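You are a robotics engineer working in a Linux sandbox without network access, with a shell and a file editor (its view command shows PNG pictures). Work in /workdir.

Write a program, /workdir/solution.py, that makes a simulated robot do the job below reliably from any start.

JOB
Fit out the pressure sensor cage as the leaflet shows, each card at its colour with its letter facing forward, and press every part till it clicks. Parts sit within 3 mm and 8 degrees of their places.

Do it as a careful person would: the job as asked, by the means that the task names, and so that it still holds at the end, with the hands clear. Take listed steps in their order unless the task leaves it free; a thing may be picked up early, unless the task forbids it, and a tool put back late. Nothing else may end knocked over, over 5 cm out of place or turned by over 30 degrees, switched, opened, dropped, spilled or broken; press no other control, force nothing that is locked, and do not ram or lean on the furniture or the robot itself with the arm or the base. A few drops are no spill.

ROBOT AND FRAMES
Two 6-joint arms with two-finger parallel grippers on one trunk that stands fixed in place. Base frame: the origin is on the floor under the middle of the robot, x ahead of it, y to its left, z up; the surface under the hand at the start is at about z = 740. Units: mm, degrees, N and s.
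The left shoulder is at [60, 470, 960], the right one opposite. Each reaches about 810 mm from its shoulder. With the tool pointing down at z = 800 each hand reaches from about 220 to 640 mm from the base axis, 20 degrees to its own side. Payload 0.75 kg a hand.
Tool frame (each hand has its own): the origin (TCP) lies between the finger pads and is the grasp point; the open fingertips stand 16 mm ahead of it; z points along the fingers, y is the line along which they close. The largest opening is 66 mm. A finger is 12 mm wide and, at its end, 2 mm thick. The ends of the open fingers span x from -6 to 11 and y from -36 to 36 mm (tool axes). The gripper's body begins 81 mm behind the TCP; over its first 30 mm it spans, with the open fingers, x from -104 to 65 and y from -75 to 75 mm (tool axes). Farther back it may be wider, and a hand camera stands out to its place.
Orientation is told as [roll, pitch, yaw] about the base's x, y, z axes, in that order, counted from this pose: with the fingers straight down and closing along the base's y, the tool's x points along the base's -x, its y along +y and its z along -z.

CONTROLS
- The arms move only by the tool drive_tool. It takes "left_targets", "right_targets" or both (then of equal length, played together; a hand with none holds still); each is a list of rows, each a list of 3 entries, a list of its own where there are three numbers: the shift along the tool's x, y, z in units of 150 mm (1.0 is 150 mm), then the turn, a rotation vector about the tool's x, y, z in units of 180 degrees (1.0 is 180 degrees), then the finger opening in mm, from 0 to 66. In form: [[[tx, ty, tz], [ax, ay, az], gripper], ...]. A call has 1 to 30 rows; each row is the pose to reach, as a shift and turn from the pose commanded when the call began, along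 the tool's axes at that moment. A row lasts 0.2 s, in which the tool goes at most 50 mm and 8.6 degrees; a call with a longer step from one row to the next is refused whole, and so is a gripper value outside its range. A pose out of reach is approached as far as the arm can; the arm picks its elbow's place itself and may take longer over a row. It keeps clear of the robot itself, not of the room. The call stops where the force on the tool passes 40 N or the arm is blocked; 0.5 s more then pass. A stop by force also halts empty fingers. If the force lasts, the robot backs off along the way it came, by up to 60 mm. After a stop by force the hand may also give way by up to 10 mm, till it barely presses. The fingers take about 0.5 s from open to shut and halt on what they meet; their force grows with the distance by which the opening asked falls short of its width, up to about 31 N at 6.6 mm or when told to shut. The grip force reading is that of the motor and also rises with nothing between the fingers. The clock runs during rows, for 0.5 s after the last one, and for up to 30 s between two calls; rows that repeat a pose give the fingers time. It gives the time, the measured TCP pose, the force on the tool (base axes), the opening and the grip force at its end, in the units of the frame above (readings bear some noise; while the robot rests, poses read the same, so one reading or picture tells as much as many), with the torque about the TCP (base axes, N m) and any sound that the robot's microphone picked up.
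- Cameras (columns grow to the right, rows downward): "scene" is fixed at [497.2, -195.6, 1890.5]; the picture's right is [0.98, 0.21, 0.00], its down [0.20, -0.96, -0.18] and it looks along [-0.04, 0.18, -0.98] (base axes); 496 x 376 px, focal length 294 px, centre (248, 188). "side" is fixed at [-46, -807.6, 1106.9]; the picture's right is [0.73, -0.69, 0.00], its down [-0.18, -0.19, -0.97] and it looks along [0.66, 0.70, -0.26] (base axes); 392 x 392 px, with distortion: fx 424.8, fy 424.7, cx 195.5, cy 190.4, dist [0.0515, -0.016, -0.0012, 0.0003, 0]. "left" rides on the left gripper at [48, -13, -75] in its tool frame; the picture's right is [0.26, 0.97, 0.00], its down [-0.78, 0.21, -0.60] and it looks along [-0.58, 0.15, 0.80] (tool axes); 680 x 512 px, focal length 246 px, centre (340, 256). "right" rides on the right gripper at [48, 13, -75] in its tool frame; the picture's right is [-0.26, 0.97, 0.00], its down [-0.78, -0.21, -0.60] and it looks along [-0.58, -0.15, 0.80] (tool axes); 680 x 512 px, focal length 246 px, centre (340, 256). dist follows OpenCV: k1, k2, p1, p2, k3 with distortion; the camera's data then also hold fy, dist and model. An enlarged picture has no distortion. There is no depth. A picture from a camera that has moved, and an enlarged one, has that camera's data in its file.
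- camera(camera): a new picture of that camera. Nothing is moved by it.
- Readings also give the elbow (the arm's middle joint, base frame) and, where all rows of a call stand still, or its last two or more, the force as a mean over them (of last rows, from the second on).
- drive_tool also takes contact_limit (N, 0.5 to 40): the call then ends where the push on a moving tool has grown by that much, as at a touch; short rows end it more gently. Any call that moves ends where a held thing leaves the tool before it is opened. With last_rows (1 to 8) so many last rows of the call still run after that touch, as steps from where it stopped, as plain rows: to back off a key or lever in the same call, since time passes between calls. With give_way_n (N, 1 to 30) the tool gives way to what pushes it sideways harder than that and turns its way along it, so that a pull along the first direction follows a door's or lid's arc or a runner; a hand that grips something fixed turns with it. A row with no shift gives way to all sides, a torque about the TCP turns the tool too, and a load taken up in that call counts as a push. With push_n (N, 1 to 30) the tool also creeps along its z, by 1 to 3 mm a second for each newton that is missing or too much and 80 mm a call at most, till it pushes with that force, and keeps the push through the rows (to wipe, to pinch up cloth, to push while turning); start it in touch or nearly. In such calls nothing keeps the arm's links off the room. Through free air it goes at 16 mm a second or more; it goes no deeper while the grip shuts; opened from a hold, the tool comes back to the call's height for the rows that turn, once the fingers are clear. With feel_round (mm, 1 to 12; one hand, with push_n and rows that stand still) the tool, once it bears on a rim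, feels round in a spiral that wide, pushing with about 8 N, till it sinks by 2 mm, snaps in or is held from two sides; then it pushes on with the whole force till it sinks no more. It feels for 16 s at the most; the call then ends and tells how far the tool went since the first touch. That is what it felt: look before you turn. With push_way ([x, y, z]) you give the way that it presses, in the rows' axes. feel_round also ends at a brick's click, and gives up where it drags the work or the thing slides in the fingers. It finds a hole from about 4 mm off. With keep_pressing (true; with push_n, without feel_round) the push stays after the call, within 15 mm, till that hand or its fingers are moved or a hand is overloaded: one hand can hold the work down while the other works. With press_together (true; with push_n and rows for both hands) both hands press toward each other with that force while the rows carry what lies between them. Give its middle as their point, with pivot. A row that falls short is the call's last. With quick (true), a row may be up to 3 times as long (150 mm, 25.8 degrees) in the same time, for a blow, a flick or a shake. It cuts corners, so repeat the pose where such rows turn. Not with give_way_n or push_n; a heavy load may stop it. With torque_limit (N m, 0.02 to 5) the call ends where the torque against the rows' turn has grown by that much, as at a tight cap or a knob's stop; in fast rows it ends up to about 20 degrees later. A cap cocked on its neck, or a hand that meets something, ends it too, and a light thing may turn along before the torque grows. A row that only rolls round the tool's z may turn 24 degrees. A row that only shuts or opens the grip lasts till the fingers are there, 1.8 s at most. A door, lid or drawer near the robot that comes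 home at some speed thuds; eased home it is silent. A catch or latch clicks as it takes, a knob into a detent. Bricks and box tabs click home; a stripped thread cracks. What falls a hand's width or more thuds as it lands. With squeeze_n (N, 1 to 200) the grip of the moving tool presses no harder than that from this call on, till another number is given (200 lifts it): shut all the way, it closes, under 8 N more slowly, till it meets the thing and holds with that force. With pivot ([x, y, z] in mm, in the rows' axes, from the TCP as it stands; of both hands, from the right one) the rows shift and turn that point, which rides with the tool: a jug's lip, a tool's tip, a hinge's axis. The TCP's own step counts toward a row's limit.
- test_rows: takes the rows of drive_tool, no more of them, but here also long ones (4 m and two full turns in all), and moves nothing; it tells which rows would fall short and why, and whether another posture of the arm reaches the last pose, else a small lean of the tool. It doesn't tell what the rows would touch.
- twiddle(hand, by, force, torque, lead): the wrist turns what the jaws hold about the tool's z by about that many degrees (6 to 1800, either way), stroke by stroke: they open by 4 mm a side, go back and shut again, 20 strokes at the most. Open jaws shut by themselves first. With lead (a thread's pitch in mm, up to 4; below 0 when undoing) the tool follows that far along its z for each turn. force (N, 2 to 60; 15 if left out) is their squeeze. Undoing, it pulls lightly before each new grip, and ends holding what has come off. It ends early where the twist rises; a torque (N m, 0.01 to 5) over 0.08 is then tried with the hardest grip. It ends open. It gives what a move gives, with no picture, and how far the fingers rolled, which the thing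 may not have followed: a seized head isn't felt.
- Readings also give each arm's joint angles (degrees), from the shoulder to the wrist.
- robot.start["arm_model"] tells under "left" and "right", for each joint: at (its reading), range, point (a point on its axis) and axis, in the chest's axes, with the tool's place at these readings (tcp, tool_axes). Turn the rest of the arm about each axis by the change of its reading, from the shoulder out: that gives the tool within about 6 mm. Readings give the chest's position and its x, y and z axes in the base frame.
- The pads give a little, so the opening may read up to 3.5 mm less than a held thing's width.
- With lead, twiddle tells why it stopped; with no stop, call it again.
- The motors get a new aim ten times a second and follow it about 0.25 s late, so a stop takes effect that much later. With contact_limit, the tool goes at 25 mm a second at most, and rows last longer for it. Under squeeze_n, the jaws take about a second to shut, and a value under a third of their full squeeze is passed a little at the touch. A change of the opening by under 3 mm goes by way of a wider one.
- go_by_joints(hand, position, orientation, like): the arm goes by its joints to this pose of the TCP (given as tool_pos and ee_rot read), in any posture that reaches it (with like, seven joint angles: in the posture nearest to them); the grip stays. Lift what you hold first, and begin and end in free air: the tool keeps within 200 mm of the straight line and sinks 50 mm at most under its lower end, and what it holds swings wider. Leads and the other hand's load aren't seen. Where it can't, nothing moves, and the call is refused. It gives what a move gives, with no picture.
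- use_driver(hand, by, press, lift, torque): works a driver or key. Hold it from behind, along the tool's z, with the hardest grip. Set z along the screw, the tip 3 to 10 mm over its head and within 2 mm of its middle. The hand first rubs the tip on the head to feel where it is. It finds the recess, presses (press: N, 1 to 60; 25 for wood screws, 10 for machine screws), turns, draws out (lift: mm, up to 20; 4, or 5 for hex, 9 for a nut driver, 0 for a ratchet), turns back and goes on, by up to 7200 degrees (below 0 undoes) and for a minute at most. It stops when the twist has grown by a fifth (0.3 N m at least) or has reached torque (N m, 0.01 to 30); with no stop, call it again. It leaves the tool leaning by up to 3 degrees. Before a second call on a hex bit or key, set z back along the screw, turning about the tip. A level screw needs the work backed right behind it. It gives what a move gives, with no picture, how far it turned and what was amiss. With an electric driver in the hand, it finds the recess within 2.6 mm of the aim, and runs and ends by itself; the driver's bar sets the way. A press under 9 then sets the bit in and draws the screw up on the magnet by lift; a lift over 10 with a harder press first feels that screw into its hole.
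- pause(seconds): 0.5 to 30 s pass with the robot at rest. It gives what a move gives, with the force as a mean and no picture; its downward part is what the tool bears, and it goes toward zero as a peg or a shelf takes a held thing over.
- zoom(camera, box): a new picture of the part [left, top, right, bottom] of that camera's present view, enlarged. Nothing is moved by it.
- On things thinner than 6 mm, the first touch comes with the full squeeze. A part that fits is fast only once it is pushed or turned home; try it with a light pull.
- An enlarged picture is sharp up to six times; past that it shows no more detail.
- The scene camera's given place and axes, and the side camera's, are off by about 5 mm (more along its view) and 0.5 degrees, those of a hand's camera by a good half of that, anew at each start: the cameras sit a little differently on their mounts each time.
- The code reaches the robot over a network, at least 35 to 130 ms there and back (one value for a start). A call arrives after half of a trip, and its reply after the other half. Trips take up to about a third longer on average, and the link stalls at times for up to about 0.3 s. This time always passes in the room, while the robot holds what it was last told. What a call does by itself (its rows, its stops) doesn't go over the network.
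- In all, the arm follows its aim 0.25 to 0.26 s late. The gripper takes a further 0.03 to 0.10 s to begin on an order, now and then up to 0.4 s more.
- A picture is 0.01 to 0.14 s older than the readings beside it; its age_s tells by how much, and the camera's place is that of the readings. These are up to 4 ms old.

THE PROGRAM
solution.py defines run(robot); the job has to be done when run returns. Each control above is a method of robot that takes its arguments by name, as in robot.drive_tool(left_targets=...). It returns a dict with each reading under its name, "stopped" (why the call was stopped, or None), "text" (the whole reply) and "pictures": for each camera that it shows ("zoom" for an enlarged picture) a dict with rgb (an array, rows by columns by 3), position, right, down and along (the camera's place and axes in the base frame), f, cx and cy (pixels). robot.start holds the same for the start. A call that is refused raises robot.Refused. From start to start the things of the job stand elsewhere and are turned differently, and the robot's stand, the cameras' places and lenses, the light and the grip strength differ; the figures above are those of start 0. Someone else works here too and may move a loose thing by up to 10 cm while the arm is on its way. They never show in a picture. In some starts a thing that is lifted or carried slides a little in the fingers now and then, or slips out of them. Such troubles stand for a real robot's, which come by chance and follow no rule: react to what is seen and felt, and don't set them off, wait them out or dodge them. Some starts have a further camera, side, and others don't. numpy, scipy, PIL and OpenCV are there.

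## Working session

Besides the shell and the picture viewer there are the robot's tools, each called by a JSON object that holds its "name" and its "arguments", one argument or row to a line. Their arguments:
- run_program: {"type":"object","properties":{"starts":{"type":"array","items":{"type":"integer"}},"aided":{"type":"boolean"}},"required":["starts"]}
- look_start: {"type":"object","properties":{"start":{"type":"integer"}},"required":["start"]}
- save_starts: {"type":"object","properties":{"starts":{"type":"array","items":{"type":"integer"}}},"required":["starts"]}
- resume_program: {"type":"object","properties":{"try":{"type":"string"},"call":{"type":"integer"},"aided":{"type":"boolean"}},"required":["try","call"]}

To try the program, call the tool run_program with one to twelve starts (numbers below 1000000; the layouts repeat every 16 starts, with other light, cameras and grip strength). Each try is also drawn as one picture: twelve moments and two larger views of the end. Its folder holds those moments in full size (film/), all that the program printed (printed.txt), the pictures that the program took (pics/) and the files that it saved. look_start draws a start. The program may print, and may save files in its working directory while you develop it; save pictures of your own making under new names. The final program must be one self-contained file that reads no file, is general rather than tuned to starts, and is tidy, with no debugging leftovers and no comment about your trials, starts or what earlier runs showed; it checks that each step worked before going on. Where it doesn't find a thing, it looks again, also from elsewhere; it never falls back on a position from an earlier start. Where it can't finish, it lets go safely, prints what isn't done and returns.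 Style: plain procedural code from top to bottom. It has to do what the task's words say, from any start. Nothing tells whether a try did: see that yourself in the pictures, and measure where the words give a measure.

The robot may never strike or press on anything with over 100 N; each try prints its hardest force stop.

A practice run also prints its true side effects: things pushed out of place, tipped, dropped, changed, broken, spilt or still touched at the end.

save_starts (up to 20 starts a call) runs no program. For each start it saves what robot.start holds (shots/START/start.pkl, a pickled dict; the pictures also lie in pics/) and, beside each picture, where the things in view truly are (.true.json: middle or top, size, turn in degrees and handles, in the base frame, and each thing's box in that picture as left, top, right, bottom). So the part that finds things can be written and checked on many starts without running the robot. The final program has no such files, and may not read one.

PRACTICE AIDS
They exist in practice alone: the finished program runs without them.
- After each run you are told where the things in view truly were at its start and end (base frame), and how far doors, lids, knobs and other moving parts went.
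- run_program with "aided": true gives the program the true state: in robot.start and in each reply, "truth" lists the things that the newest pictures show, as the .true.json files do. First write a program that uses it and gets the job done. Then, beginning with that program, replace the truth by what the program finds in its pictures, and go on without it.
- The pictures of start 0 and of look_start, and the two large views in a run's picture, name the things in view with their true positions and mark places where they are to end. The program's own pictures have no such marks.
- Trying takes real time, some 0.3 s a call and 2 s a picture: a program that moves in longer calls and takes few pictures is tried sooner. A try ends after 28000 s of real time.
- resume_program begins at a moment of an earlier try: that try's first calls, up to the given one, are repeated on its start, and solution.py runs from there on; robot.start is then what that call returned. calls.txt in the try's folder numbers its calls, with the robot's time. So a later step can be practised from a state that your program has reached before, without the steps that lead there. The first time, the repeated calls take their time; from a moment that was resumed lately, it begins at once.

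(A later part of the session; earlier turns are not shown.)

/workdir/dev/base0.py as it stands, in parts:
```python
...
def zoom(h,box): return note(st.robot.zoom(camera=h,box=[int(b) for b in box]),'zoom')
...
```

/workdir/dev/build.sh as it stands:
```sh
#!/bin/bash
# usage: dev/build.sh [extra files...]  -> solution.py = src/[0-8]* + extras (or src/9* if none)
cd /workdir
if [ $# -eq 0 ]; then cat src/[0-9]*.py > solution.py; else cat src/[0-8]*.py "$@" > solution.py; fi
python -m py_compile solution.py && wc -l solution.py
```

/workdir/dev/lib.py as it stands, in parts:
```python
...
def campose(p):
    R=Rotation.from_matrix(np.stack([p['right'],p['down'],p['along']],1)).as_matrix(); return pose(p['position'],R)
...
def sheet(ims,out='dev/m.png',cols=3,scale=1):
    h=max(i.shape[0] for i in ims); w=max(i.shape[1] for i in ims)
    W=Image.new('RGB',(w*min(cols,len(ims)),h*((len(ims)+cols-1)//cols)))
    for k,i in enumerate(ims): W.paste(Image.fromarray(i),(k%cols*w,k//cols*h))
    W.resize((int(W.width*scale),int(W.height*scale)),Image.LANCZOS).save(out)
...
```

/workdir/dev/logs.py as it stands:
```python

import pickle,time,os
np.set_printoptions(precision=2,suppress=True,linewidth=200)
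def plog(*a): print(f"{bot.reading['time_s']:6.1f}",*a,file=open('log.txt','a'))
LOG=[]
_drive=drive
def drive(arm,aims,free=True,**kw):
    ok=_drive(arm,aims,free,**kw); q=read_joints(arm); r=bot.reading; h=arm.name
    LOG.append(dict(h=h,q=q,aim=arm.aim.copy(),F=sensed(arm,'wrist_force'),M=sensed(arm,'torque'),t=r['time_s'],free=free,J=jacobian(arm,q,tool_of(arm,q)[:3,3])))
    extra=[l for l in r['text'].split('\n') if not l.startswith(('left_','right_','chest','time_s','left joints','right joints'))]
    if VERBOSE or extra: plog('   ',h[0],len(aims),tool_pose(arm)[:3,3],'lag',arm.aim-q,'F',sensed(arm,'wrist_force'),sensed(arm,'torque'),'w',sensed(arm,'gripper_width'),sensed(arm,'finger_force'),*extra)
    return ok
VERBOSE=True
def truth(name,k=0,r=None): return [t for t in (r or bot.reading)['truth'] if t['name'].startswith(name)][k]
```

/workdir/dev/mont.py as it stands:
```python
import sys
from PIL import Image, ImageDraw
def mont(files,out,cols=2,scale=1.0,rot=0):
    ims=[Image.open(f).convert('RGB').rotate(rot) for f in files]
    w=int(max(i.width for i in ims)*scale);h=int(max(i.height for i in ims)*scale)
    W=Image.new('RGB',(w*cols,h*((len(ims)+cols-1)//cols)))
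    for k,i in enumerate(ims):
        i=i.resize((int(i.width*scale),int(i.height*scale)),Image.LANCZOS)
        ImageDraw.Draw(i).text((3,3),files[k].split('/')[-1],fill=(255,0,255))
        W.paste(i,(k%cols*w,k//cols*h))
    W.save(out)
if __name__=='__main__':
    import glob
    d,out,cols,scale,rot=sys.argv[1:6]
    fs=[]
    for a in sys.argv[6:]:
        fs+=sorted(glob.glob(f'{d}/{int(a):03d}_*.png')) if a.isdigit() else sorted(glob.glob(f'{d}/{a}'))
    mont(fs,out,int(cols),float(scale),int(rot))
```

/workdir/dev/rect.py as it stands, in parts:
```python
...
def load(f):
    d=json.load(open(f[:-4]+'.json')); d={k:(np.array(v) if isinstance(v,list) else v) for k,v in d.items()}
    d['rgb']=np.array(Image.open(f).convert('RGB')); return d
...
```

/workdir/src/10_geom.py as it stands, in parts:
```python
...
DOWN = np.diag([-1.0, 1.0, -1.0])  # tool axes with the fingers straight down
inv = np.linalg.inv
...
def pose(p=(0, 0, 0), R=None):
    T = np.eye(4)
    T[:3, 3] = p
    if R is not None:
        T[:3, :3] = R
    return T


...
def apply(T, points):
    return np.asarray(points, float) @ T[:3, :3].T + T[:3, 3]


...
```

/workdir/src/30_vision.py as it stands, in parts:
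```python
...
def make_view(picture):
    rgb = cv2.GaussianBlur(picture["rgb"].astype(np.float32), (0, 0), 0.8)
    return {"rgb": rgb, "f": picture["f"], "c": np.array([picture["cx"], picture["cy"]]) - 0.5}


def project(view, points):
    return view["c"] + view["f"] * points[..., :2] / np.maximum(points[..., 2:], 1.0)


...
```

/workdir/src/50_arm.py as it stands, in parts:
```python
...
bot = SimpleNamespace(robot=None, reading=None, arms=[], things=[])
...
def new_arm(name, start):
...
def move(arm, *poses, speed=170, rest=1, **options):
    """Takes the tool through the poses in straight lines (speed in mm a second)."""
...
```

```bash
cd /workdir; grep -E "ERR" runs/010_start3/log.txt | cut -c12-100 > /tmp/a; grep -E "ERR" runs/010_start4/log.txt | cut -c20-100 | paste /tmp/a - | expand -t 76
```

```text
same     [ 1.77 -4.67  6.24] lag [-0.02  0.11  1.02  0.21 -0.33 -0.09]       [-0.24 -5.9   5.95] lag [ 0.24  0.21  0.77  0.15 -0.04 -0.07]
same     [ 0.56 -4.64  8.05] lag [ 0.12  0.46  0.72  0.14 -0.29  0.17]       [-1.72 -5.01  6.32] lag [ 0.28  0.39  0.54  0.3  -0.17 -0.09]
same     [-2.31 -3.99  5.02] lag [ 0.37  0.24  0.55  0.12 -0.39  0.49]       [-0.94 -3.92  7.55] lag [ 0.28  0.5   0.55  0.01 -0.41  0.11]
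same     [-0.95 -3.98  6.96] lag [ 0.34  0.44  0.53 -0.13 -0.35  0.53]       [-1.63 -4.22  6.43] lag [ 0.32  0.4   0.54  0.1  -0.34  0.13]
same     [-1.33 -2.66  8.23] lag [ 0.21  0.83  0.11  0.13 -0.28  0.3 ]       [-1.56 -3.16  4.06] lag [ 0.39  0.33  0.14 -0.22  0.01  0.3 ]
short    [-1.87 -1.26  3.27] lag [ 0.17  0.08  0.55  0.21 -0.77 -0.31]       [-1.63 -3.18  3.53] lag [ 0.33  0.15  0.41 -0.05 -0.23  0.16]
short    [-2.1  -3.36  4.5 ] lag [ 0.28  0.24  0.46  0.21 -0.36 -0.02]       [-1.24 -3.09  3.95] lag [ 0.33  0.21  0.37 -0.14 -0.19  0.09]
short    [-1.   -3.08  4.9 ] lag [ 0.16  0.24  0.56  0.24 -0.41 -0.26]       [-1.73 -3.41  2.03] lag [ 0.32  0.13  0.15 -0.01  0.19  0.47]
ramp     [-0.06 -4.81  6.87] lag [ 0.23  0.41  0.56  0.   -0.09 -0.02]       [-1.53 -4.9   6.54] lag [ 0.3   0.43  0.49  0.19 -0.14  0.08]
ramp     [-0.51 -2.93  5.12] lag [ 0.15  0.23  0.6   0.11 -0.45  0.08]       [-1.56 -4.6   5.37] lag [ 0.4   0.38  0.32 -0.09  0.03  0.42]
ramp     [-2.01 -3.75  5.32] lag [ 0.34  0.24  0.61  0.11 -0.49  0.16]       [-1.43 -4.33  5.13] lag [0.28 0.36 0.34 0.14 0.   0.01]
far      [-0.89 -1.67  0.78] lag [ 0.13 -0.23  0.6   0.1  -0.46  0.23]       [-1.34 -5.9   8.05] lag [ 0.38  0.37  0.9   0.11 -0.45  0.13]
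far      [-2.9 -1.8  7.5] lag [ 0.3   0.77  0.1   0.19 -0.58  0.38]          [-1.24 -5.8   5.95] lag [ 0.36  0.23  0.73  0.08 -0.15  0.17]
far      [-1.03 -4.46  4.13] lag [ 0.36 -0.21  1.2  -0.08 -0.79  0.33]       [-2.63 -3.3   6.64] lag [ 0.33  0.84 -0.24  0.16  0.17  0.17]
far      [-0.81 -4.71  7.12] lag [ 0.23  0.23  1.    0.22 -0.67  0.04]       [-2.66 -3.94  7.06] lag [ 0.49  0.67  0.12 -0.12 -0.14  0.31]
grip40   [-0.81 -4.32  6.72] lag [ 0.23  0.19  0.99  0.18 -0.72  0.07]       [-1.89 -3.56  6.3 ] lag [ 0.48  0.7  -0.11 -0.33  0.16  0.31]
again    [-0.61 -3.62  5.62] lag [ 0.18  0.22  0.71  0.16 -0.46  0.06]       [-3.26 -2.05  6.96] lag [ 0.48  0.99 -0.48 -0.18  0.05  0.37]
grip20   [-0.51 -2.95  3.82] lag [ 0.18  0.05  0.67  0.06 -0.44  0.14]       [-2.56 -2.34  5.87] lag [ 0.38  0.97 -0.66 -0.09  0.47  0.16]
again    [-1.63 -3.54  5.94] lag [ 0.24  0.69 -0.1   0.18  0.25  0.36]       [-3.64 -3.91  6.75] lag [ 0.5   0.87 -0.29  0.05  0.22  0.28]
grip0    [-1.41 -2.86  4.92] lag [0.18 0.52 0.01 0.2  0.08 0.31]             [-2.73 -1.42  4.13] lag [ 0.37  0.57 -0.25 -0.1  -0.07  0.06]
again    [-0.92 -4.53  7.13] lag [ 0.27  0.33  0.8   0.12 -0.51  0.53]       [-2.15 -4.33  7.85] lag [ 0.37  0.75  0.15  0.1  -0.07 -0.01]
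grip20   [-1.13 -4.32  6.13] lag [ 0.28  0.31  0.64  0.1  -0.35  0.08]       [-2.42 -2.51  5.42] lag [ 0.33  0.48  0.19  0.08 -0.35 -0.11]
again    [-1.73 -4.74  7.44] lag [ 0.31  0.58  0.4   0.21 -0.15  0.36]       [-2.44 -3.21  6.75] lag [ 0.4   0.7   0.02 -0.03 -0.12  0.39]
grip66   [-1.91 -3.02  4.22] lag [ 0.3   0.26  0.36  0.08 -0.28  0.37]       [-1.66 -2.38  5.76] lag [ 0.38  0.53  0.12 -0.25 -0.26  0.27]
again    [-0.42 -5.22  6.44] lag [ 0.21  0.28  0.74  0.21 -0.2   0.35]       [-1.09 -5.13  8.7 ] lag [ 0.46  0.57  0.61 -0.24 -0.34  0.26]
grip0    [-0.61 -3.26  3.12] lag [ 0.2  -0.04  0.69  0.06 -0.36  0.07]       [ 0.04 -2.92  6.16] lag [ 0.25  0.25  0.72 -0.24 -0.61 -0.1 ]
again    [-1.   -3.01  4.9 ] lag [ 0.15  0.27  0.48  0.24 -0.34  0.13]       [-1.44 -3.8   6.65] lag [ 0.36  0.39  0.58 -0.06 -0.48 -0.07]
grip66   [-1.4  -1.93  3.6 ] lag [ 0.15  0.35  0.08  0.18 -0.1   0.1 ]       [-1.42 -3.11  5.72] lag [ 0.26  0.3   0.59  0.1  -0.56 -0.22]
again    [-1.71 -4.92  5.82] lag [ 0.28  0.38  0.45  0.29 -0.06  0.42]       [-0.54 -5.86  8.25] lag [ 0.33  0.19  1.27  0.05 -0.78  0.37]
same     [-1.24 -5.34  6.55] lag [ 0.36  0.3   0.72  0.05 -0.27  0.56]       [-0.52 -5.01  7.02] lag [ 0.16  0.33  0.8   0.32 -0.34 -0.24]
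down     [-1.34 -5.54  7.15] lag [ 0.35  0.43  0.61  0.11 -0.18  0.43]       [-0.72 -4.54  7.52] lag [ 0.18  0.42  0.73  0.29 -0.45 -0.32]
same     [-2.75 -4.77  6.37] lag [ 0.51  0.6   0.12 -0.07  0.07  0.61]       [-1.35 -5.69  6.35] lag [0.32 0.46 0.38 0.17 0.17 0.01]
down     [-2.65 -4.17  6.57] lag [ 0.47  0.72 -0.07 -0.07  0.14  0.59]       [-0.95 -5.    6.15] lag [ 0.24  0.56  0.15  0.18  0.32 -0.15]
same     [ 0.37 -2.82  4.83] lag [ 0.06  0.35  0.29  0.1  -0.02 -0.09]       [ 0.13 -4.26  7.08] lag [ 0.27  0.41  0.6  -0.17 -0.26 -0.02]
down     [-0.4  -0.72  5.  ] lag [ 0.07  0.3   0.46  0.06 -0.74 -0.17]       [ 0.23 -3.78  7.18] lag [ 0.25  0.44  0.56 -0.21 -0.33 -0.12]
y-60     [-1.97 -2.81 -0.13] lag [ 0.23 -1.    1.95  0.16 -1.15  0.05]       [-3.16 -4.9   7.77] lag [ 0.5   0.55  0.37 -0.08 -0.09  0.35]
again    [-0.63 -4.19  4.23] lag [ 0.2  -0.23  1.22  0.04 -0.42  0.23]       [-2.61 -1.54  2.22] lag [ 0.35 -0.08  0.57 -0.13 -0.56  0.09]
y70      [-0.84 -4.53  5.55] lag [ 0.31  0.46  0.34  0.1  -0.06  0.03]       [-1.17 -4.94  7.08] lag [ 0.46  0.63  0.33 -0.1  -0.15  0.16]
again    [-1.41 -2.69  5.92] lag [ 0.21  0.65  0.12  0.25 -0.24  0.16]       [-1.74 -4.96  6.05] lag [0.37 0.69 0.05 0.22 0.23 0.22]
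y120     [ 0.74 -2.64  7.27] lag [-0.05  1.06 -0.2   0.32  0.31 -0.28]       [-0.78 -5.38  6.5 ] lag [ 0.53  0.65  0.28 -0.14 -0.02  0.57]
again    [-0.94 -3.26  5.75] lag [ 0.17  0.89 -0.24  0.32  0.35 -0.02]       [ 0.04 -4.58  6.97] lag [ 0.28  0.67  0.38  0.13 -0.2   0.13]
y4       [ 0.57 -2.39  5.83] lag [ 0.03  0.46  0.3   0.1  -0.15  0.06]       [-1.53 -3.19  3.63] lag [ 0.34  0.07  0.59 -0.09 -0.42  0.17]
again    [ 0.37 -5.66  7.43] lag [ 0.19  0.05  1.39  0.16 -0.77  0.19]       [-1.67 -4.64  6.48] lag [ 0.47  0.44  0.41 -0.21 -0.16  0.31]
```

```bash
cd /workdir; python - <<'E'
import sys; sys.path.insert(0,'dev')
from lib import *
ims=[]
for s in (0,7,8,11,9,4):
    d=pickle.load(open(f'shots/{s}/start.pkl','rb')); p=d['pictures']['scene']; v=make_view(p); C=inv(campose(p))
    im=cv2.resize(p['rgb'],None,fx=1.5,fy=1.5,interpolation=cv2.INTER_CUBIC); im=(255*(im/255)**.6).astype(np.uint8)
    for x,z,c in ((200,740,(255,0,0)),(250,740,(255,255,0)),(200,833,(0,255,255))):
        for y in range(-700,701,50):
            u=project(v,apply(C,[x,y,z]))*1.5; cv2.circle(im,(int(u[0]),int(u[1])),1,c,-1)
    ims.append(im)
sheet(ims,cols=3,scale=.9)
E
python dev/mont.py shots/0/pics dev/m2.png 2 1.3 0 000_side.png 000_left.png
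```

```text
(no output)
```

View /workdir/dev/m.png

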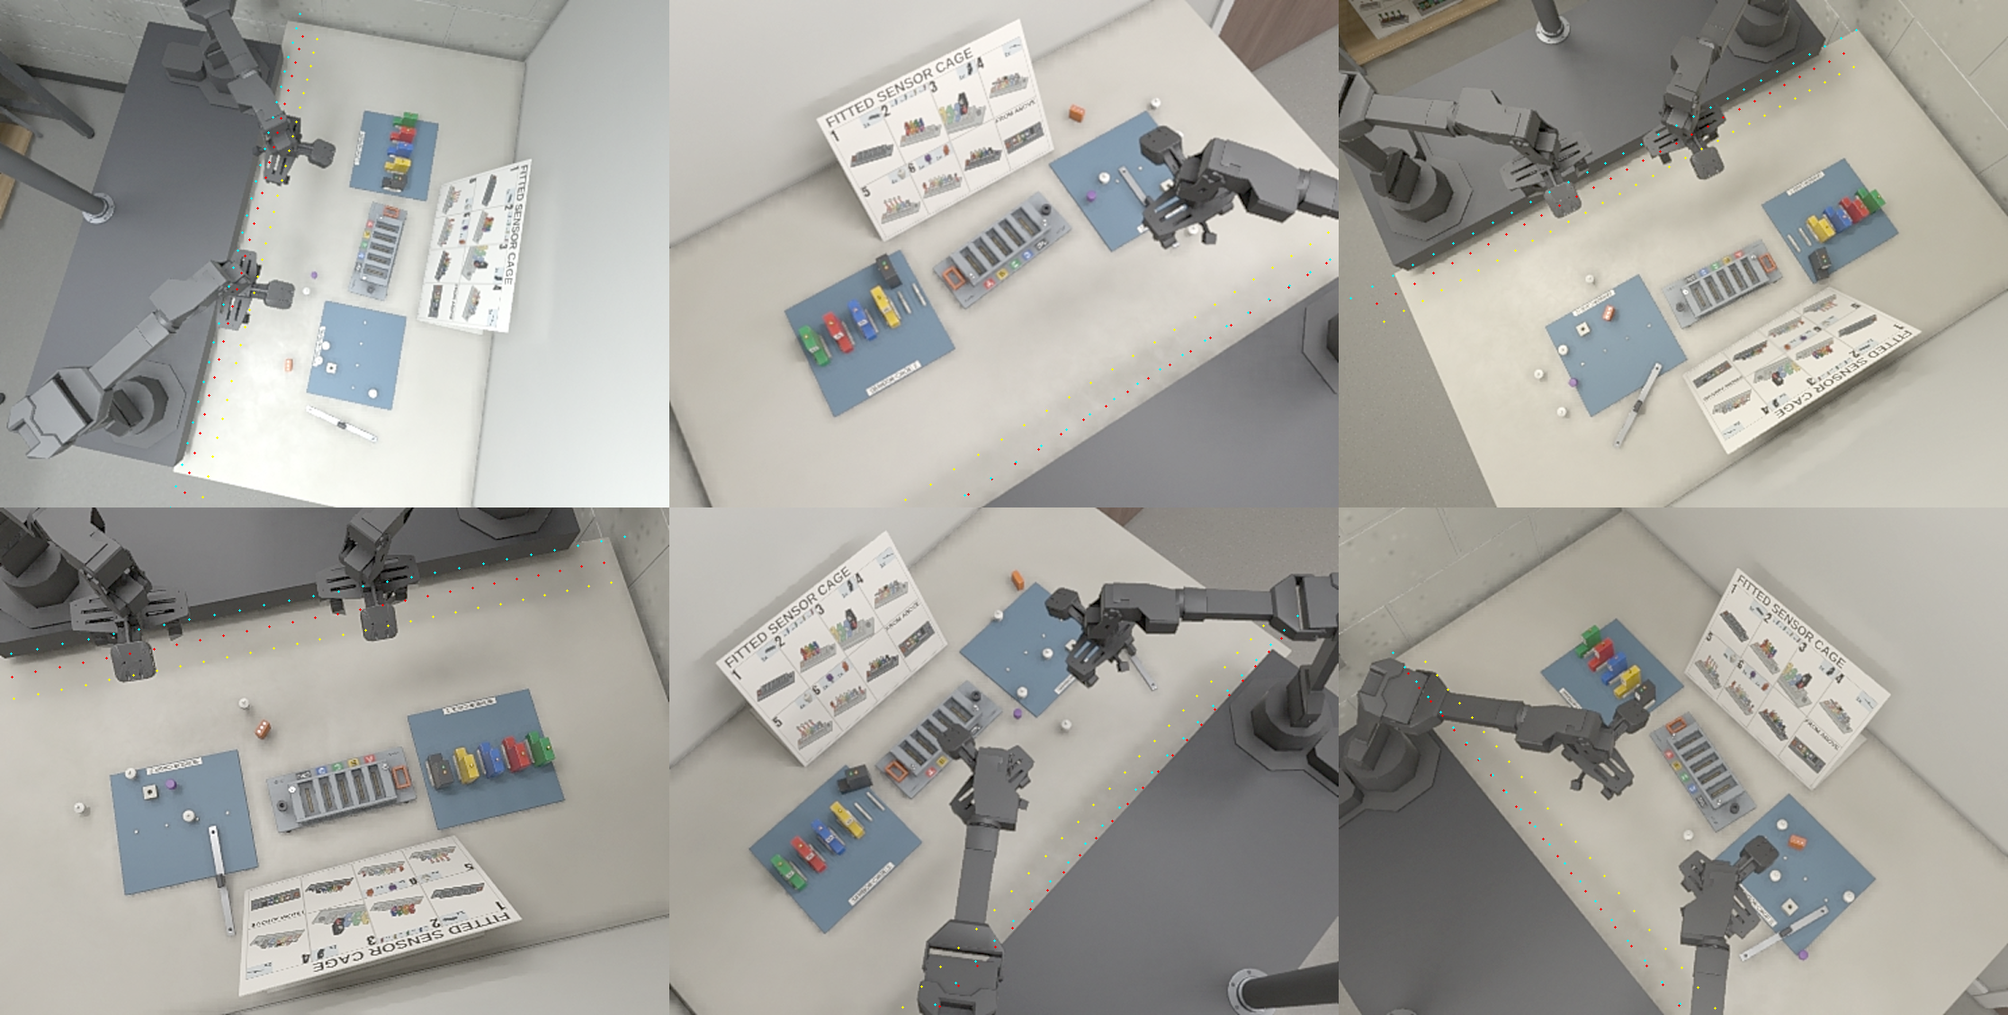

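```bash
cd /workdir
cat > dev/exp4.py <<'E'
def run(robot):
    bot.robot=robot; bot.reading=robot.start
    for h,s in(('left',1),('right',-1)):
        arm=new_arm(h,robot.start); move(arm,pose((220,520*s,980),DOWN),free=False)
    p=robot.camera(camera='scene'); out=[p]; p=p['pictures']['scene']
    C=inv(pose(p['position'],np.array([p['right'],p['down'],p['along']]).T)); v=make_view(p)
    for x in (410,690):
        for y in (-450,-150,150,450):
            px=project(v,apply(C,[(x+a,y+b,750) for a in(-150,150) for b in(-160,160)]))+.5
            lo,hi=px.min(0),px.max(0); size=np.array([496,376]); half=size*((hi-lo)/size).max()/2; c=np.clip((lo+hi)/2,half,size-half)
            out.append(robot.zoom(camera='scene',box=[int(round(a)) for a in np.r_[c-half,c+half]]))
    pickle.dump(out,open('log.pkl','wb'))
E
dev/build.sh dev/logs.py dev/exp4.py
```

```text
587 solution.py
```

{"name": "run_program", "arguments": {
  "starts": [16,17,18,19,20,21,22,23],
  "aided": true
}}

```text
start 16: the program ran to its end; ended at 7 s after 11 calls; force stops 0; side effects: none; picture: runs/011_start16/film.png
truly, at the start (base frame, mm): sensor cage middle [584.0, 54.0, 766.0], turned -94.0 degrees; red sensor card middle [589.0, 413.0, 785.0], turned -90.0 degrees; yellow sensor card middle [590.0, 313.0, 785.0], turned -90.0 degrees; green sensor card middle [589.0, 463.0, 785.0], turned -90.0 degrees; blue sensor card middle [590.0, 363.0, 785.0], turned -90.0 degrees; black controller card middle [590.0, 261.0, 781.0], turned -90.0 degrees; lock bar middle [570.0, -440.0, 757.0], turned -12.0 degrees; line filter middle [401.0, -106.0, 757.0], turned 124.0 degrees; line filter middle [637.0, -343.0, 765.0], turned 154.0 degrees; line filter middle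 [475.0, -286.0, 765.0], turned -78.0 degrees; line filter middle [486.0, -244.0, 765.0], turned -40.0 degrees; terminal block middle [396.0, -316.0, 758.0], turned -170.0 degrees; fuse carrier middle [414.0, -57.0, 757.0], turned -111.0 degrees; parts board middle [578.0, -250.0, 753.0], turned -90.0 degrees
truly, at the end (base frame, mm): sensor cage middle [584.0, 54.0, 766.0], turned -94.0 degrees; red sensor card middle [589.0, 413.0, 785.0], turned -90.0 degrees; yellow sensor card middle [590.0, 313.0, 785.0], turned -90.0 degrees; green sensor card middle [589.0, 463.0, 785.0], turned -90.0 degrees; blue sensor card middle [590.0, 363.0, 785.0], turned -90.0 degrees; black controller card middle [590.0, 261.0, 781.0], turned -90.0 degrees; lock bar middle [570.0, -440.0, 757.0], turned -12.0 degrees; line filter middle [401.0, -106.0, 757.0], turned 124.0 degrees; line filter middle [637.0, -343.0, 765.0], turned 154.0 degrees; line filter middle [475.0, -286.0, 765.0], turned -78.0 degrees; line filter middle [486.0, -244.0, 765.0], turned -40.0 degrees; terminal block middle [396.0, -316.0, 758.0], turned -170.0 degrees; fuse carrier middle [414.0, -57.0, 757.0], turned -111.0 degrees

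start 17: the program ran to its end; ended at 7 s after 11 calls; force stops 0; side effects: none; picture: runs/011_start17/film.png
truly, at the start (base frame, mm): sensor cage middle [585.0, -42.0, 766.0], turned -92.0 degrees; red sensor card middle [590.0, 317.0, 785.0], turned -89.0 degrees; yellow sensor card middle [592.0, 217.0, 785.0], turned -89.0 degrees; green sensor card middle [589.0, 367.0, 785.0], turned -89.0 degrees; blue sensor card middle [591.0, 267.0, 785.0], turned -89.0 degrees; black controller card middle [593.0, 165.0, 781.0], turned -89.0 degrees; lock bar middle [694.0, -410.0, 765.0], turned 105.0 degrees; line filter middle [482.0, -151.0, 757.0], turned -51.0 degrees; line filter middle [432.0, -296.0, 757.0], turned 179.0 degrees; line filter middle [355.0, -236.0, 757.0], turned -174.0 degrees; line filter middle [516.0, -528.0, 757.0], turned -25.0 degrees; terminal block middle [486.0, -330.0, 766.0], turned 169.0 degrees; fuse carrier middle [616.0, -297.0, 765.0], turned -31.0 degrees; parts board middle [578.0, -350.0, 753.0], turned -90.0 degrees
truly, at the end (base frame, mm): sensor cage middle [585.0, -42.0, 766.0], turned -92.0 degrees; red sensor card middle [590.0, 317.0, 785.0], turned -89.0 degrees; yellow sensor card middle [592.0, 217.0, 785.0], turned -89.0 degrees; green sensor card middle [589.0, 367.0, 785.0], turned -89.0 degrees; blue sensor card middle [591.0, 267.0, 785.0], turned -89.0 degrees; black controller card middle [593.0, 165.0, 781.0], turned -89.0 degrees; lock bar middle [694.0, -410.0, 765.0], turned 105.0 degrees; line filter middle [482.0, -151.0, 757.0], turned -51.0 degrees; line filter middle [432.0, -296.0, 757.0], turned 179.0 degrees; line filter middle [355.0, -236.0, 757.0], turned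 -174.0 degrees; line filter middle [516.0, -528.0, 757.0], turned -25.0 degrees; terminal block middle [486.0, -330.0, 766.0], turned 169.0 degrees; fuse carrier middle [616.0, -297.0, 765.0], turned -31.0 degrees

start 18: the program ran to its end; ended at 7 s after 11 calls; force stops 0; side effects: none; picture: runs/011_start18/film.png
truly, at the start (base frame, mm): sensor cage middle [583.0, -40.0, 766.0], turned -91.0 degrees; red sensor card middle [587.0, 314.0, 785.0], turned -87.0 degrees; yellow sensor card middle [592.0, 214.0, 785.0], turned -87.0 degrees; green sensor card middle [585.0, 364.0, 785.0], turned -87.0 degrees; blue sensor card middle [589.0, 264.0, 785.0], turned -87.0 degrees; black controller card middle [685.0, 164.0, 781.0], turned 11.0 degrees; lock bar middle [747.0, -362.0, 762.0], turned -52.0 degrees; line filter middle [400.0, -75.0, 757.0], turned -91.0 degrees; line filter middle [468.0, -326.0, 765.0], turned -89.0 degrees; line filter middle [354.0, -246.0, 757.0], turned 1.0 degrees; line filter middle [669.0, -519.0, 750.0], turned 1.0 degrees; terminal block middle [396.0, -1.0, 758.0], turned -77.0 degrees; fuse carrier middle [390.0, -248.0, 749.0], turned -91.0 degrees; parts board middle [578.0, -350.0, 753.0], turned -90.0 degrees
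truly, at the end (base frame, mm): sensor cage middle [583.0, -40.0, 766.0], turned -91.0 degrees; red sensor card middle [587.0, 314.0, 785.0], turned -87.0 degrees; yellow sensor card middle [592.0, 214.0, 785.0], turned -87.0 degrees; green sensor card middle [585.0, 364.0, 785.0], turned -87.0 degrees; blue sensor card middle [589.0, 264.0, 785.0], turned -87.0 degrees; black controller card middle [685.0, 164.0, 781.0], turned 11.0 degrees; lock bar middle [747.0, -362.0, 762.0], turned -52.0 degrees; line filter middle [400.0, -75.0, 757.0], turned -91.0 degrees; line filter middle [468.0, -326.0, 765.0], turned -89.0 degrees; line filter middle [354.0, -246.0, 757.0], turned 1.0 degrees; line filter middle [669.0, -519.0, 750.0], turned 1.0 degrees; terminal block middle [396.0, -1.0, 758.0], turned -77.0 degrees; fuse carrier middle [390.0, -248.0, 749.0], turned -91.0 degrees

start 19: the program ran to its end; ended at 6 s after 11 calls; force stops 0; side effects: none; picture: runs/011_start19/film.png
truly, at the start (base frame, mm): sensor cage middle [580.0, 55.0, 766.0], turned -86.0 degrees; red sensor card middle [579.0, 426.0, 785.0], turned -88.0 degrees; yellow sensor card middle [584.0, 326.0, 785.0], turned -88.0 degrees; green sensor card middle [577.0, 476.0, 785.0], turned -88.0 degrees; blue sensor card middle [582.0, 376.0, 785.0], turned -88.0 degrees; black controller card middle [586.0, 274.0, 781.0], turned -88.0 degrees; lock bar middle [548.0, -246.0, 765.0], turned -92.0 degrees; line filter middle [462.0, -194.0, 765.0], turned -9.0 degrees; line filter middle [480.0, -245.0, 765.0], turned -76.0 degrees; line filter middle [518.0, -412.0, 750.0], turned -169.0 degrees; line filter middle [733.0, -199.0, 757.0], turned 143.0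 degrees; terminal block middle [469.0, -366.0, 766.0], turned 103.0 degrees; fuse carrier middle [696.0, -352.0, 765.0], turned 31.0 degrees; parts board middle [578.0, -250.0, 753.0], turned -90.0 degrees; parts board middle [572.0, 376.0, 750.0], turned -88.0 degrees
truly, at the end (base frame, mm): sensor cage middle [580.0, 55.0, 766.0], turned -86.0 degrees; red sensor card middle [579.0, 426.0, 785.0], turned -88.0 degrees; yellow sensor card middle [584.0, 326.0, 785.0], turned -88.0 degrees; green sensor card middle [577.0, 476.0, 785.0], turned -88.0 degrees; blue sensor card middle [582.0, 376.0, 785.0], turned -88.0 degrees; black controller card middle [586.0, 274.0, 781.0], turned -88.0 degrees; lock bar middle [548.0, -246.0, 765.0], turned -92.0 degrees; line filter middle [462.0, -194.0, 765.0], turned -9.0 degrees; line filter middle [480.0, -245.0, 765.0], turned -76.0 degrees; line filter middle [518.0, -412.0, 750.0], turned -169.0 degrees; line filter middle [733.0, -199.0, 757.0], turned 143.0 degrees; terminal block middle [469.0, -366.0, 766.0], turned 103.0 degrees; fuse carrier middle [696.0, -352.0, 765.0], turned 31.0 degrees

start 20: the program ran to its end; ended at 7 s after 11 calls; force stops 0; side effects: none; picture: runs/011_start20/film.png
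truly, at the start (base frame, mm): sensor cage middle [583.0, 49.0, 766.0], turned -99.0 degrees; red sensor card middle [588.0, 420.0, 785.0], turned -90.0 degrees; yellow sensor card middle [588.0, 320.0, 785.0], turned -90.0 degrees; green sensor card middle [588.0, 470.0, 785.0], turned -90.0 degrees; blue sensor card middle [588.0, 370.0, 785.0], turned -90.0 degrees; black controller card middle [588.0, 268.0, 781.0], turned -90.0 degrees; lock bar middle [465.0, -332.0, 765.0], turned 167.0 degrees; line filter middle [531.0, -236.0, 765.0], turned -127.0 degrees; line filter middle [454.0, -48.0, 757.0], turned -118.0 degrees; line filter middle [621.0, -166.0, 765.0], turned -165.0 degrees; line filter middle [615.0, -367.0, 765.0], turned -72.0 degrees; terminal block middle [616.0, -215.0, 766.0], turned 28.0 degrees; fuse carrier middle [460.0, -387.0, 757.0], turned 123.0 degrees; parts board middle [573.0, -251.0, 753.0], turned -90.0 degrees; parts board middle [578.0, 370.0, 750.0], turned -90.0 degrees
truly, at the end (base frame, mm): sensor cage middle [583.0, 49.0, 766.0], turned -99.0 degrees; red sensor card middle [588.0, 420.0, 785.0], turned -90.0 degrees; yellow sensor card middle [588.0, 320.0, 785.0], turned -90.0 degrees; green sensor card middle [588.0, 470.0, 785.0], turned -90.0 degrees; blue sensor card middle [588.0, 370.0, 785.0], turned -90.0 degrees; black controller card middle [588.0, 268.0, 781.0], turned -90.0 degrees; lock bar middle [465.0, -332.0, 765.0], turned 167.0 degrees; line filter middle [531.0, -236.0, 765.0], turned -127.0 degrees; line filter middle [454.0, -48.0, 757.0], turned -118.0 degrees; line filter middle [621.0, -166.0, 765.0], turned -165.0 degrees; line filter middle [615.0, -367.0, 765.0], turned -72.0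 degrees; terminal block middle [616.0, -215.0, 766.0], turned 28.0 degrees; fuse carrier middle [460.0, -387.0, 757.0], turned 123.0 degrees

start 21: the program ran to its end; ended at 5 s after 11 calls; force stops 0; side effects: none; picture: runs/011_start21/film.png
truly, at the start (base frame, mm): sensor cage middle [585.0, -53.0, 766.0], turned -89.0 degrees; red sensor card middle [588.0, 320.0, 785.0], turned -90.0 degrees; yellow sensor card middle [588.0, 220.0, 785.0], turned -90.0 degrees; green sensor card middle [588.0, 370.0, 785.0], turned -90.0 degrees; blue sensor card middle [588.0, 270.0, 785.0], turned -90.0 degrees; black controller card middle [611.0, 168.0, 781.0], turned -93.0 degrees; lock bar middle [715.0, -411.0, 764.0], turned -26.0 degrees; line filter middle [428.0, -264.0, 757.0], turned -179.0 degrees; line filter middle [482.0, -241.0, 765.0], turned -149.0 degrees; line filter middle [489.0, -339.0, 765.0], turned 143.0 degrees; line filter middle [599.0, -532.0, 757.0], turned -175.0 degrees; terminal block middle [581.0, -360.0, 766.0], turned 169.0 degrees; fuse carrier middle [549.0, -465.0, 765.0], turned 141.0 degrees; parts board middle [585.0, -348.0, 753.0], turned -90.0 degrees
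truly, at the end (base frame, mm): sensor cage middle [585.0, -53.0, 766.0], turned -89.0 degrees; red sensor card middle [588.0, 320.0, 785.0], turned -90.0 degrees; yellow sensor card middle [588.0, 220.0, 785.0], turned -90.0 degrees; green sensor card middle [588.0, 370.0, 785.0], turned -90.0 degrees; blue sensor card middle [588.0, 270.0, 785.0], turned -90.0 degrees; black controller card middle [611.0, 168.0, 781.0], turned -93.0 degrees; lock bar middle [715.0, -411.0, 764.0], turned -26.0 degrees; line filter middle [428.0, -264.0, 757.0], turned -179.0 degrees; line filter middle [482.0, -241.0, 765.0], turned -149.0 degrees; line filter middle [489.0, -339.0, 765.0], turned 143.0 degrees; line filter middle [599.0, -532.0, 757.0], turned -175.0 degrees; terminal block middle [581.0, -360.0, 766.0], turned 169.0 degrees; fuse carrier middle [549.0, -465.0, 765.0], turned 141.0 degrees

start 22: the program ran to its end; ended at 6 s after 11 calls; force stops 0; side effects: none; picture: runs/011_start22/film.png
truly, at the start (base frame, mm): sensor cage middle [580.0, -49.0, 766.0], turned -92.0 degrees; red sensor card middle [588.0, 320.0, 785.0], turned -90.0 degrees; yellow sensor card middle [588.0, 220.0, 785.0], turned -90.0 degrees; green sensor card middle [588.0, 370.0, 785.0], turned -90.0 degrees; blue sensor card middle [588.0, 270.0, 785.0], turned -90.0 degrees; black controller card middle [576.0, 168.0, 781.0], turned -90.0 degrees; lock bar middle [565.0, -351.0, 765.0], turned 173.0 degrees; line filter middle [520.0, -241.0, 765.0], turned 35.0 degrees; line filter middle [514.0, -547.0, 757.0], turned -45.0 degrees; line filter middle [743.0, -331.0, 757.0], turned 141.0 degrees; line filter middle [346.0, -281.0, 757.0],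 turned 177.0 degrees; terminal block middle [466.0, -194.0, 748.0], turned 139.0 degrees; fuse carrier middle [385.0, -289.0, 749.0], turned -87.0 degrees; parts board middle [578.0, -350.0, 753.0], turned -90.0 degrees; parts board middle [578.0, 270.0, 750.0], turned -90.0 degrees
truly, at the end (base frame, mm): sensor cage middle [580.0, -49.0, 766.0], turned -92.0 degrees; red sensor card middle [588.0, 320.0, 785.0], turned -90.0 degrees; yellow sensor card middle [588.0, 220.0, 785.0], turned -90.0 degrees; green sensor card middle [588.0, 370.0, 785.0], turned -90.0 degrees; blue sensor card middle [588.0, 270.0, 785.0], turned -90.0 degrees; black controller card middle [576.0, 168.0, 781.0], turned -90.0 degrees; lock bar middle [565.0, -351.0, 765.0], turned 173.0 degrees; line filter middle [520.0, -241.0, 765.0], turned 35.0 degrees; line filter middle [514.0, -547.0, 757.0], turned -45.0 degrees; line filter middle [743.0, -331.0, 757.0], turned 141.0 degrees; line filter middle [346.0, -281.0, 757.0], turned 177.0 degrees; terminal block middle [466.0, -194.0, 748.0], turned 139.0 degrees; fuse carrier middle [385.0, -289.0, 749.0], turned -87.0 degrees

start 23: the program ran to its end; ended at 8 s after 11 calls; force stops 0; side effects: none; picture: runs/011_start23/film.png
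truly, at the start (base frame, mm): sensor cage middle [581.0, -33.0, 766.0], turned -83.0 degrees; red sensor card middle [583.0, 330.0, 785.0], turned -91.0 degrees; yellow sensor card middle [581.0, 230.0, 785.0], turned -91.0 degrees; green sensor card middle [583.0, 380.0, 785.0], turned -91.0 degrees; blue sensor card middle [582.0, 280.0, 785.0], turned -91.0 degrees; black controller card middle [652.0, 191.0, 781.0], turned 88.0 degrees; lock bar middle [500.0, -341.0, 765.0], turned 178.0 degrees; line filter middle [599.0, -295.0, 765.0], turned 25.0 degrees; line filter middle [408.0, -386.0, 757.0], turned -137.0 degrees; line filter middle [603.0, -493.0, 757.0], turned -74.0 degrees; line filter middle [697.0, -502.0, 757.0], turned -59.0 degrees; terminal block middle [766.0, -337.0, 758.0], turned -60.0 degrees; fuse carrier middle [575.0, -245.0, 765.0], turned 159.0 degrees; parts board middle [578.0, -350.0, 753.0], turned -90.0 degrees; parts board middle [572.0, 280.0, 750.0], turned -91.0 degrees
truly, at the end (base frame, mm): sensor cage middle [581.0, -33.0, 766.0], turned -83.0 degrees; red sensor card middle [583.0, 330.0, 785.0], turned -91.0 degrees; yellow sensor card middle [581.0, 230.0, 785.0], turned -91.0 degrees; green sensor card middle [583.0, 380.0, 785.0], turned -91.0 degrees; blue sensor card middle [582.0, 280.0, 785.0], turned -91.0 degrees; black controller card middle [652.0, 191.0, 781.0], turned 88.0 degrees; lock bar middle [500.0, -341.0, 765.0], turned 178.0 degrees; line filter middle [599.0, -295.0, 765.0], turned 25.0 degrees; line filter middle [408.0, -386.0, 757.0], turned -137.0 degrees; line filter middle [603.0, -493.0, 757.0], turned -74.0 degrees; line filter middle [697.0, -502.0, 757.0], turned -59.0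 degrees; terminal block middle [766.0, -337.0, 758.0], turned -60.0 degrees; fuse carrier middle [575.0, -245.0, 765.0], turned 159.0 degrees
```

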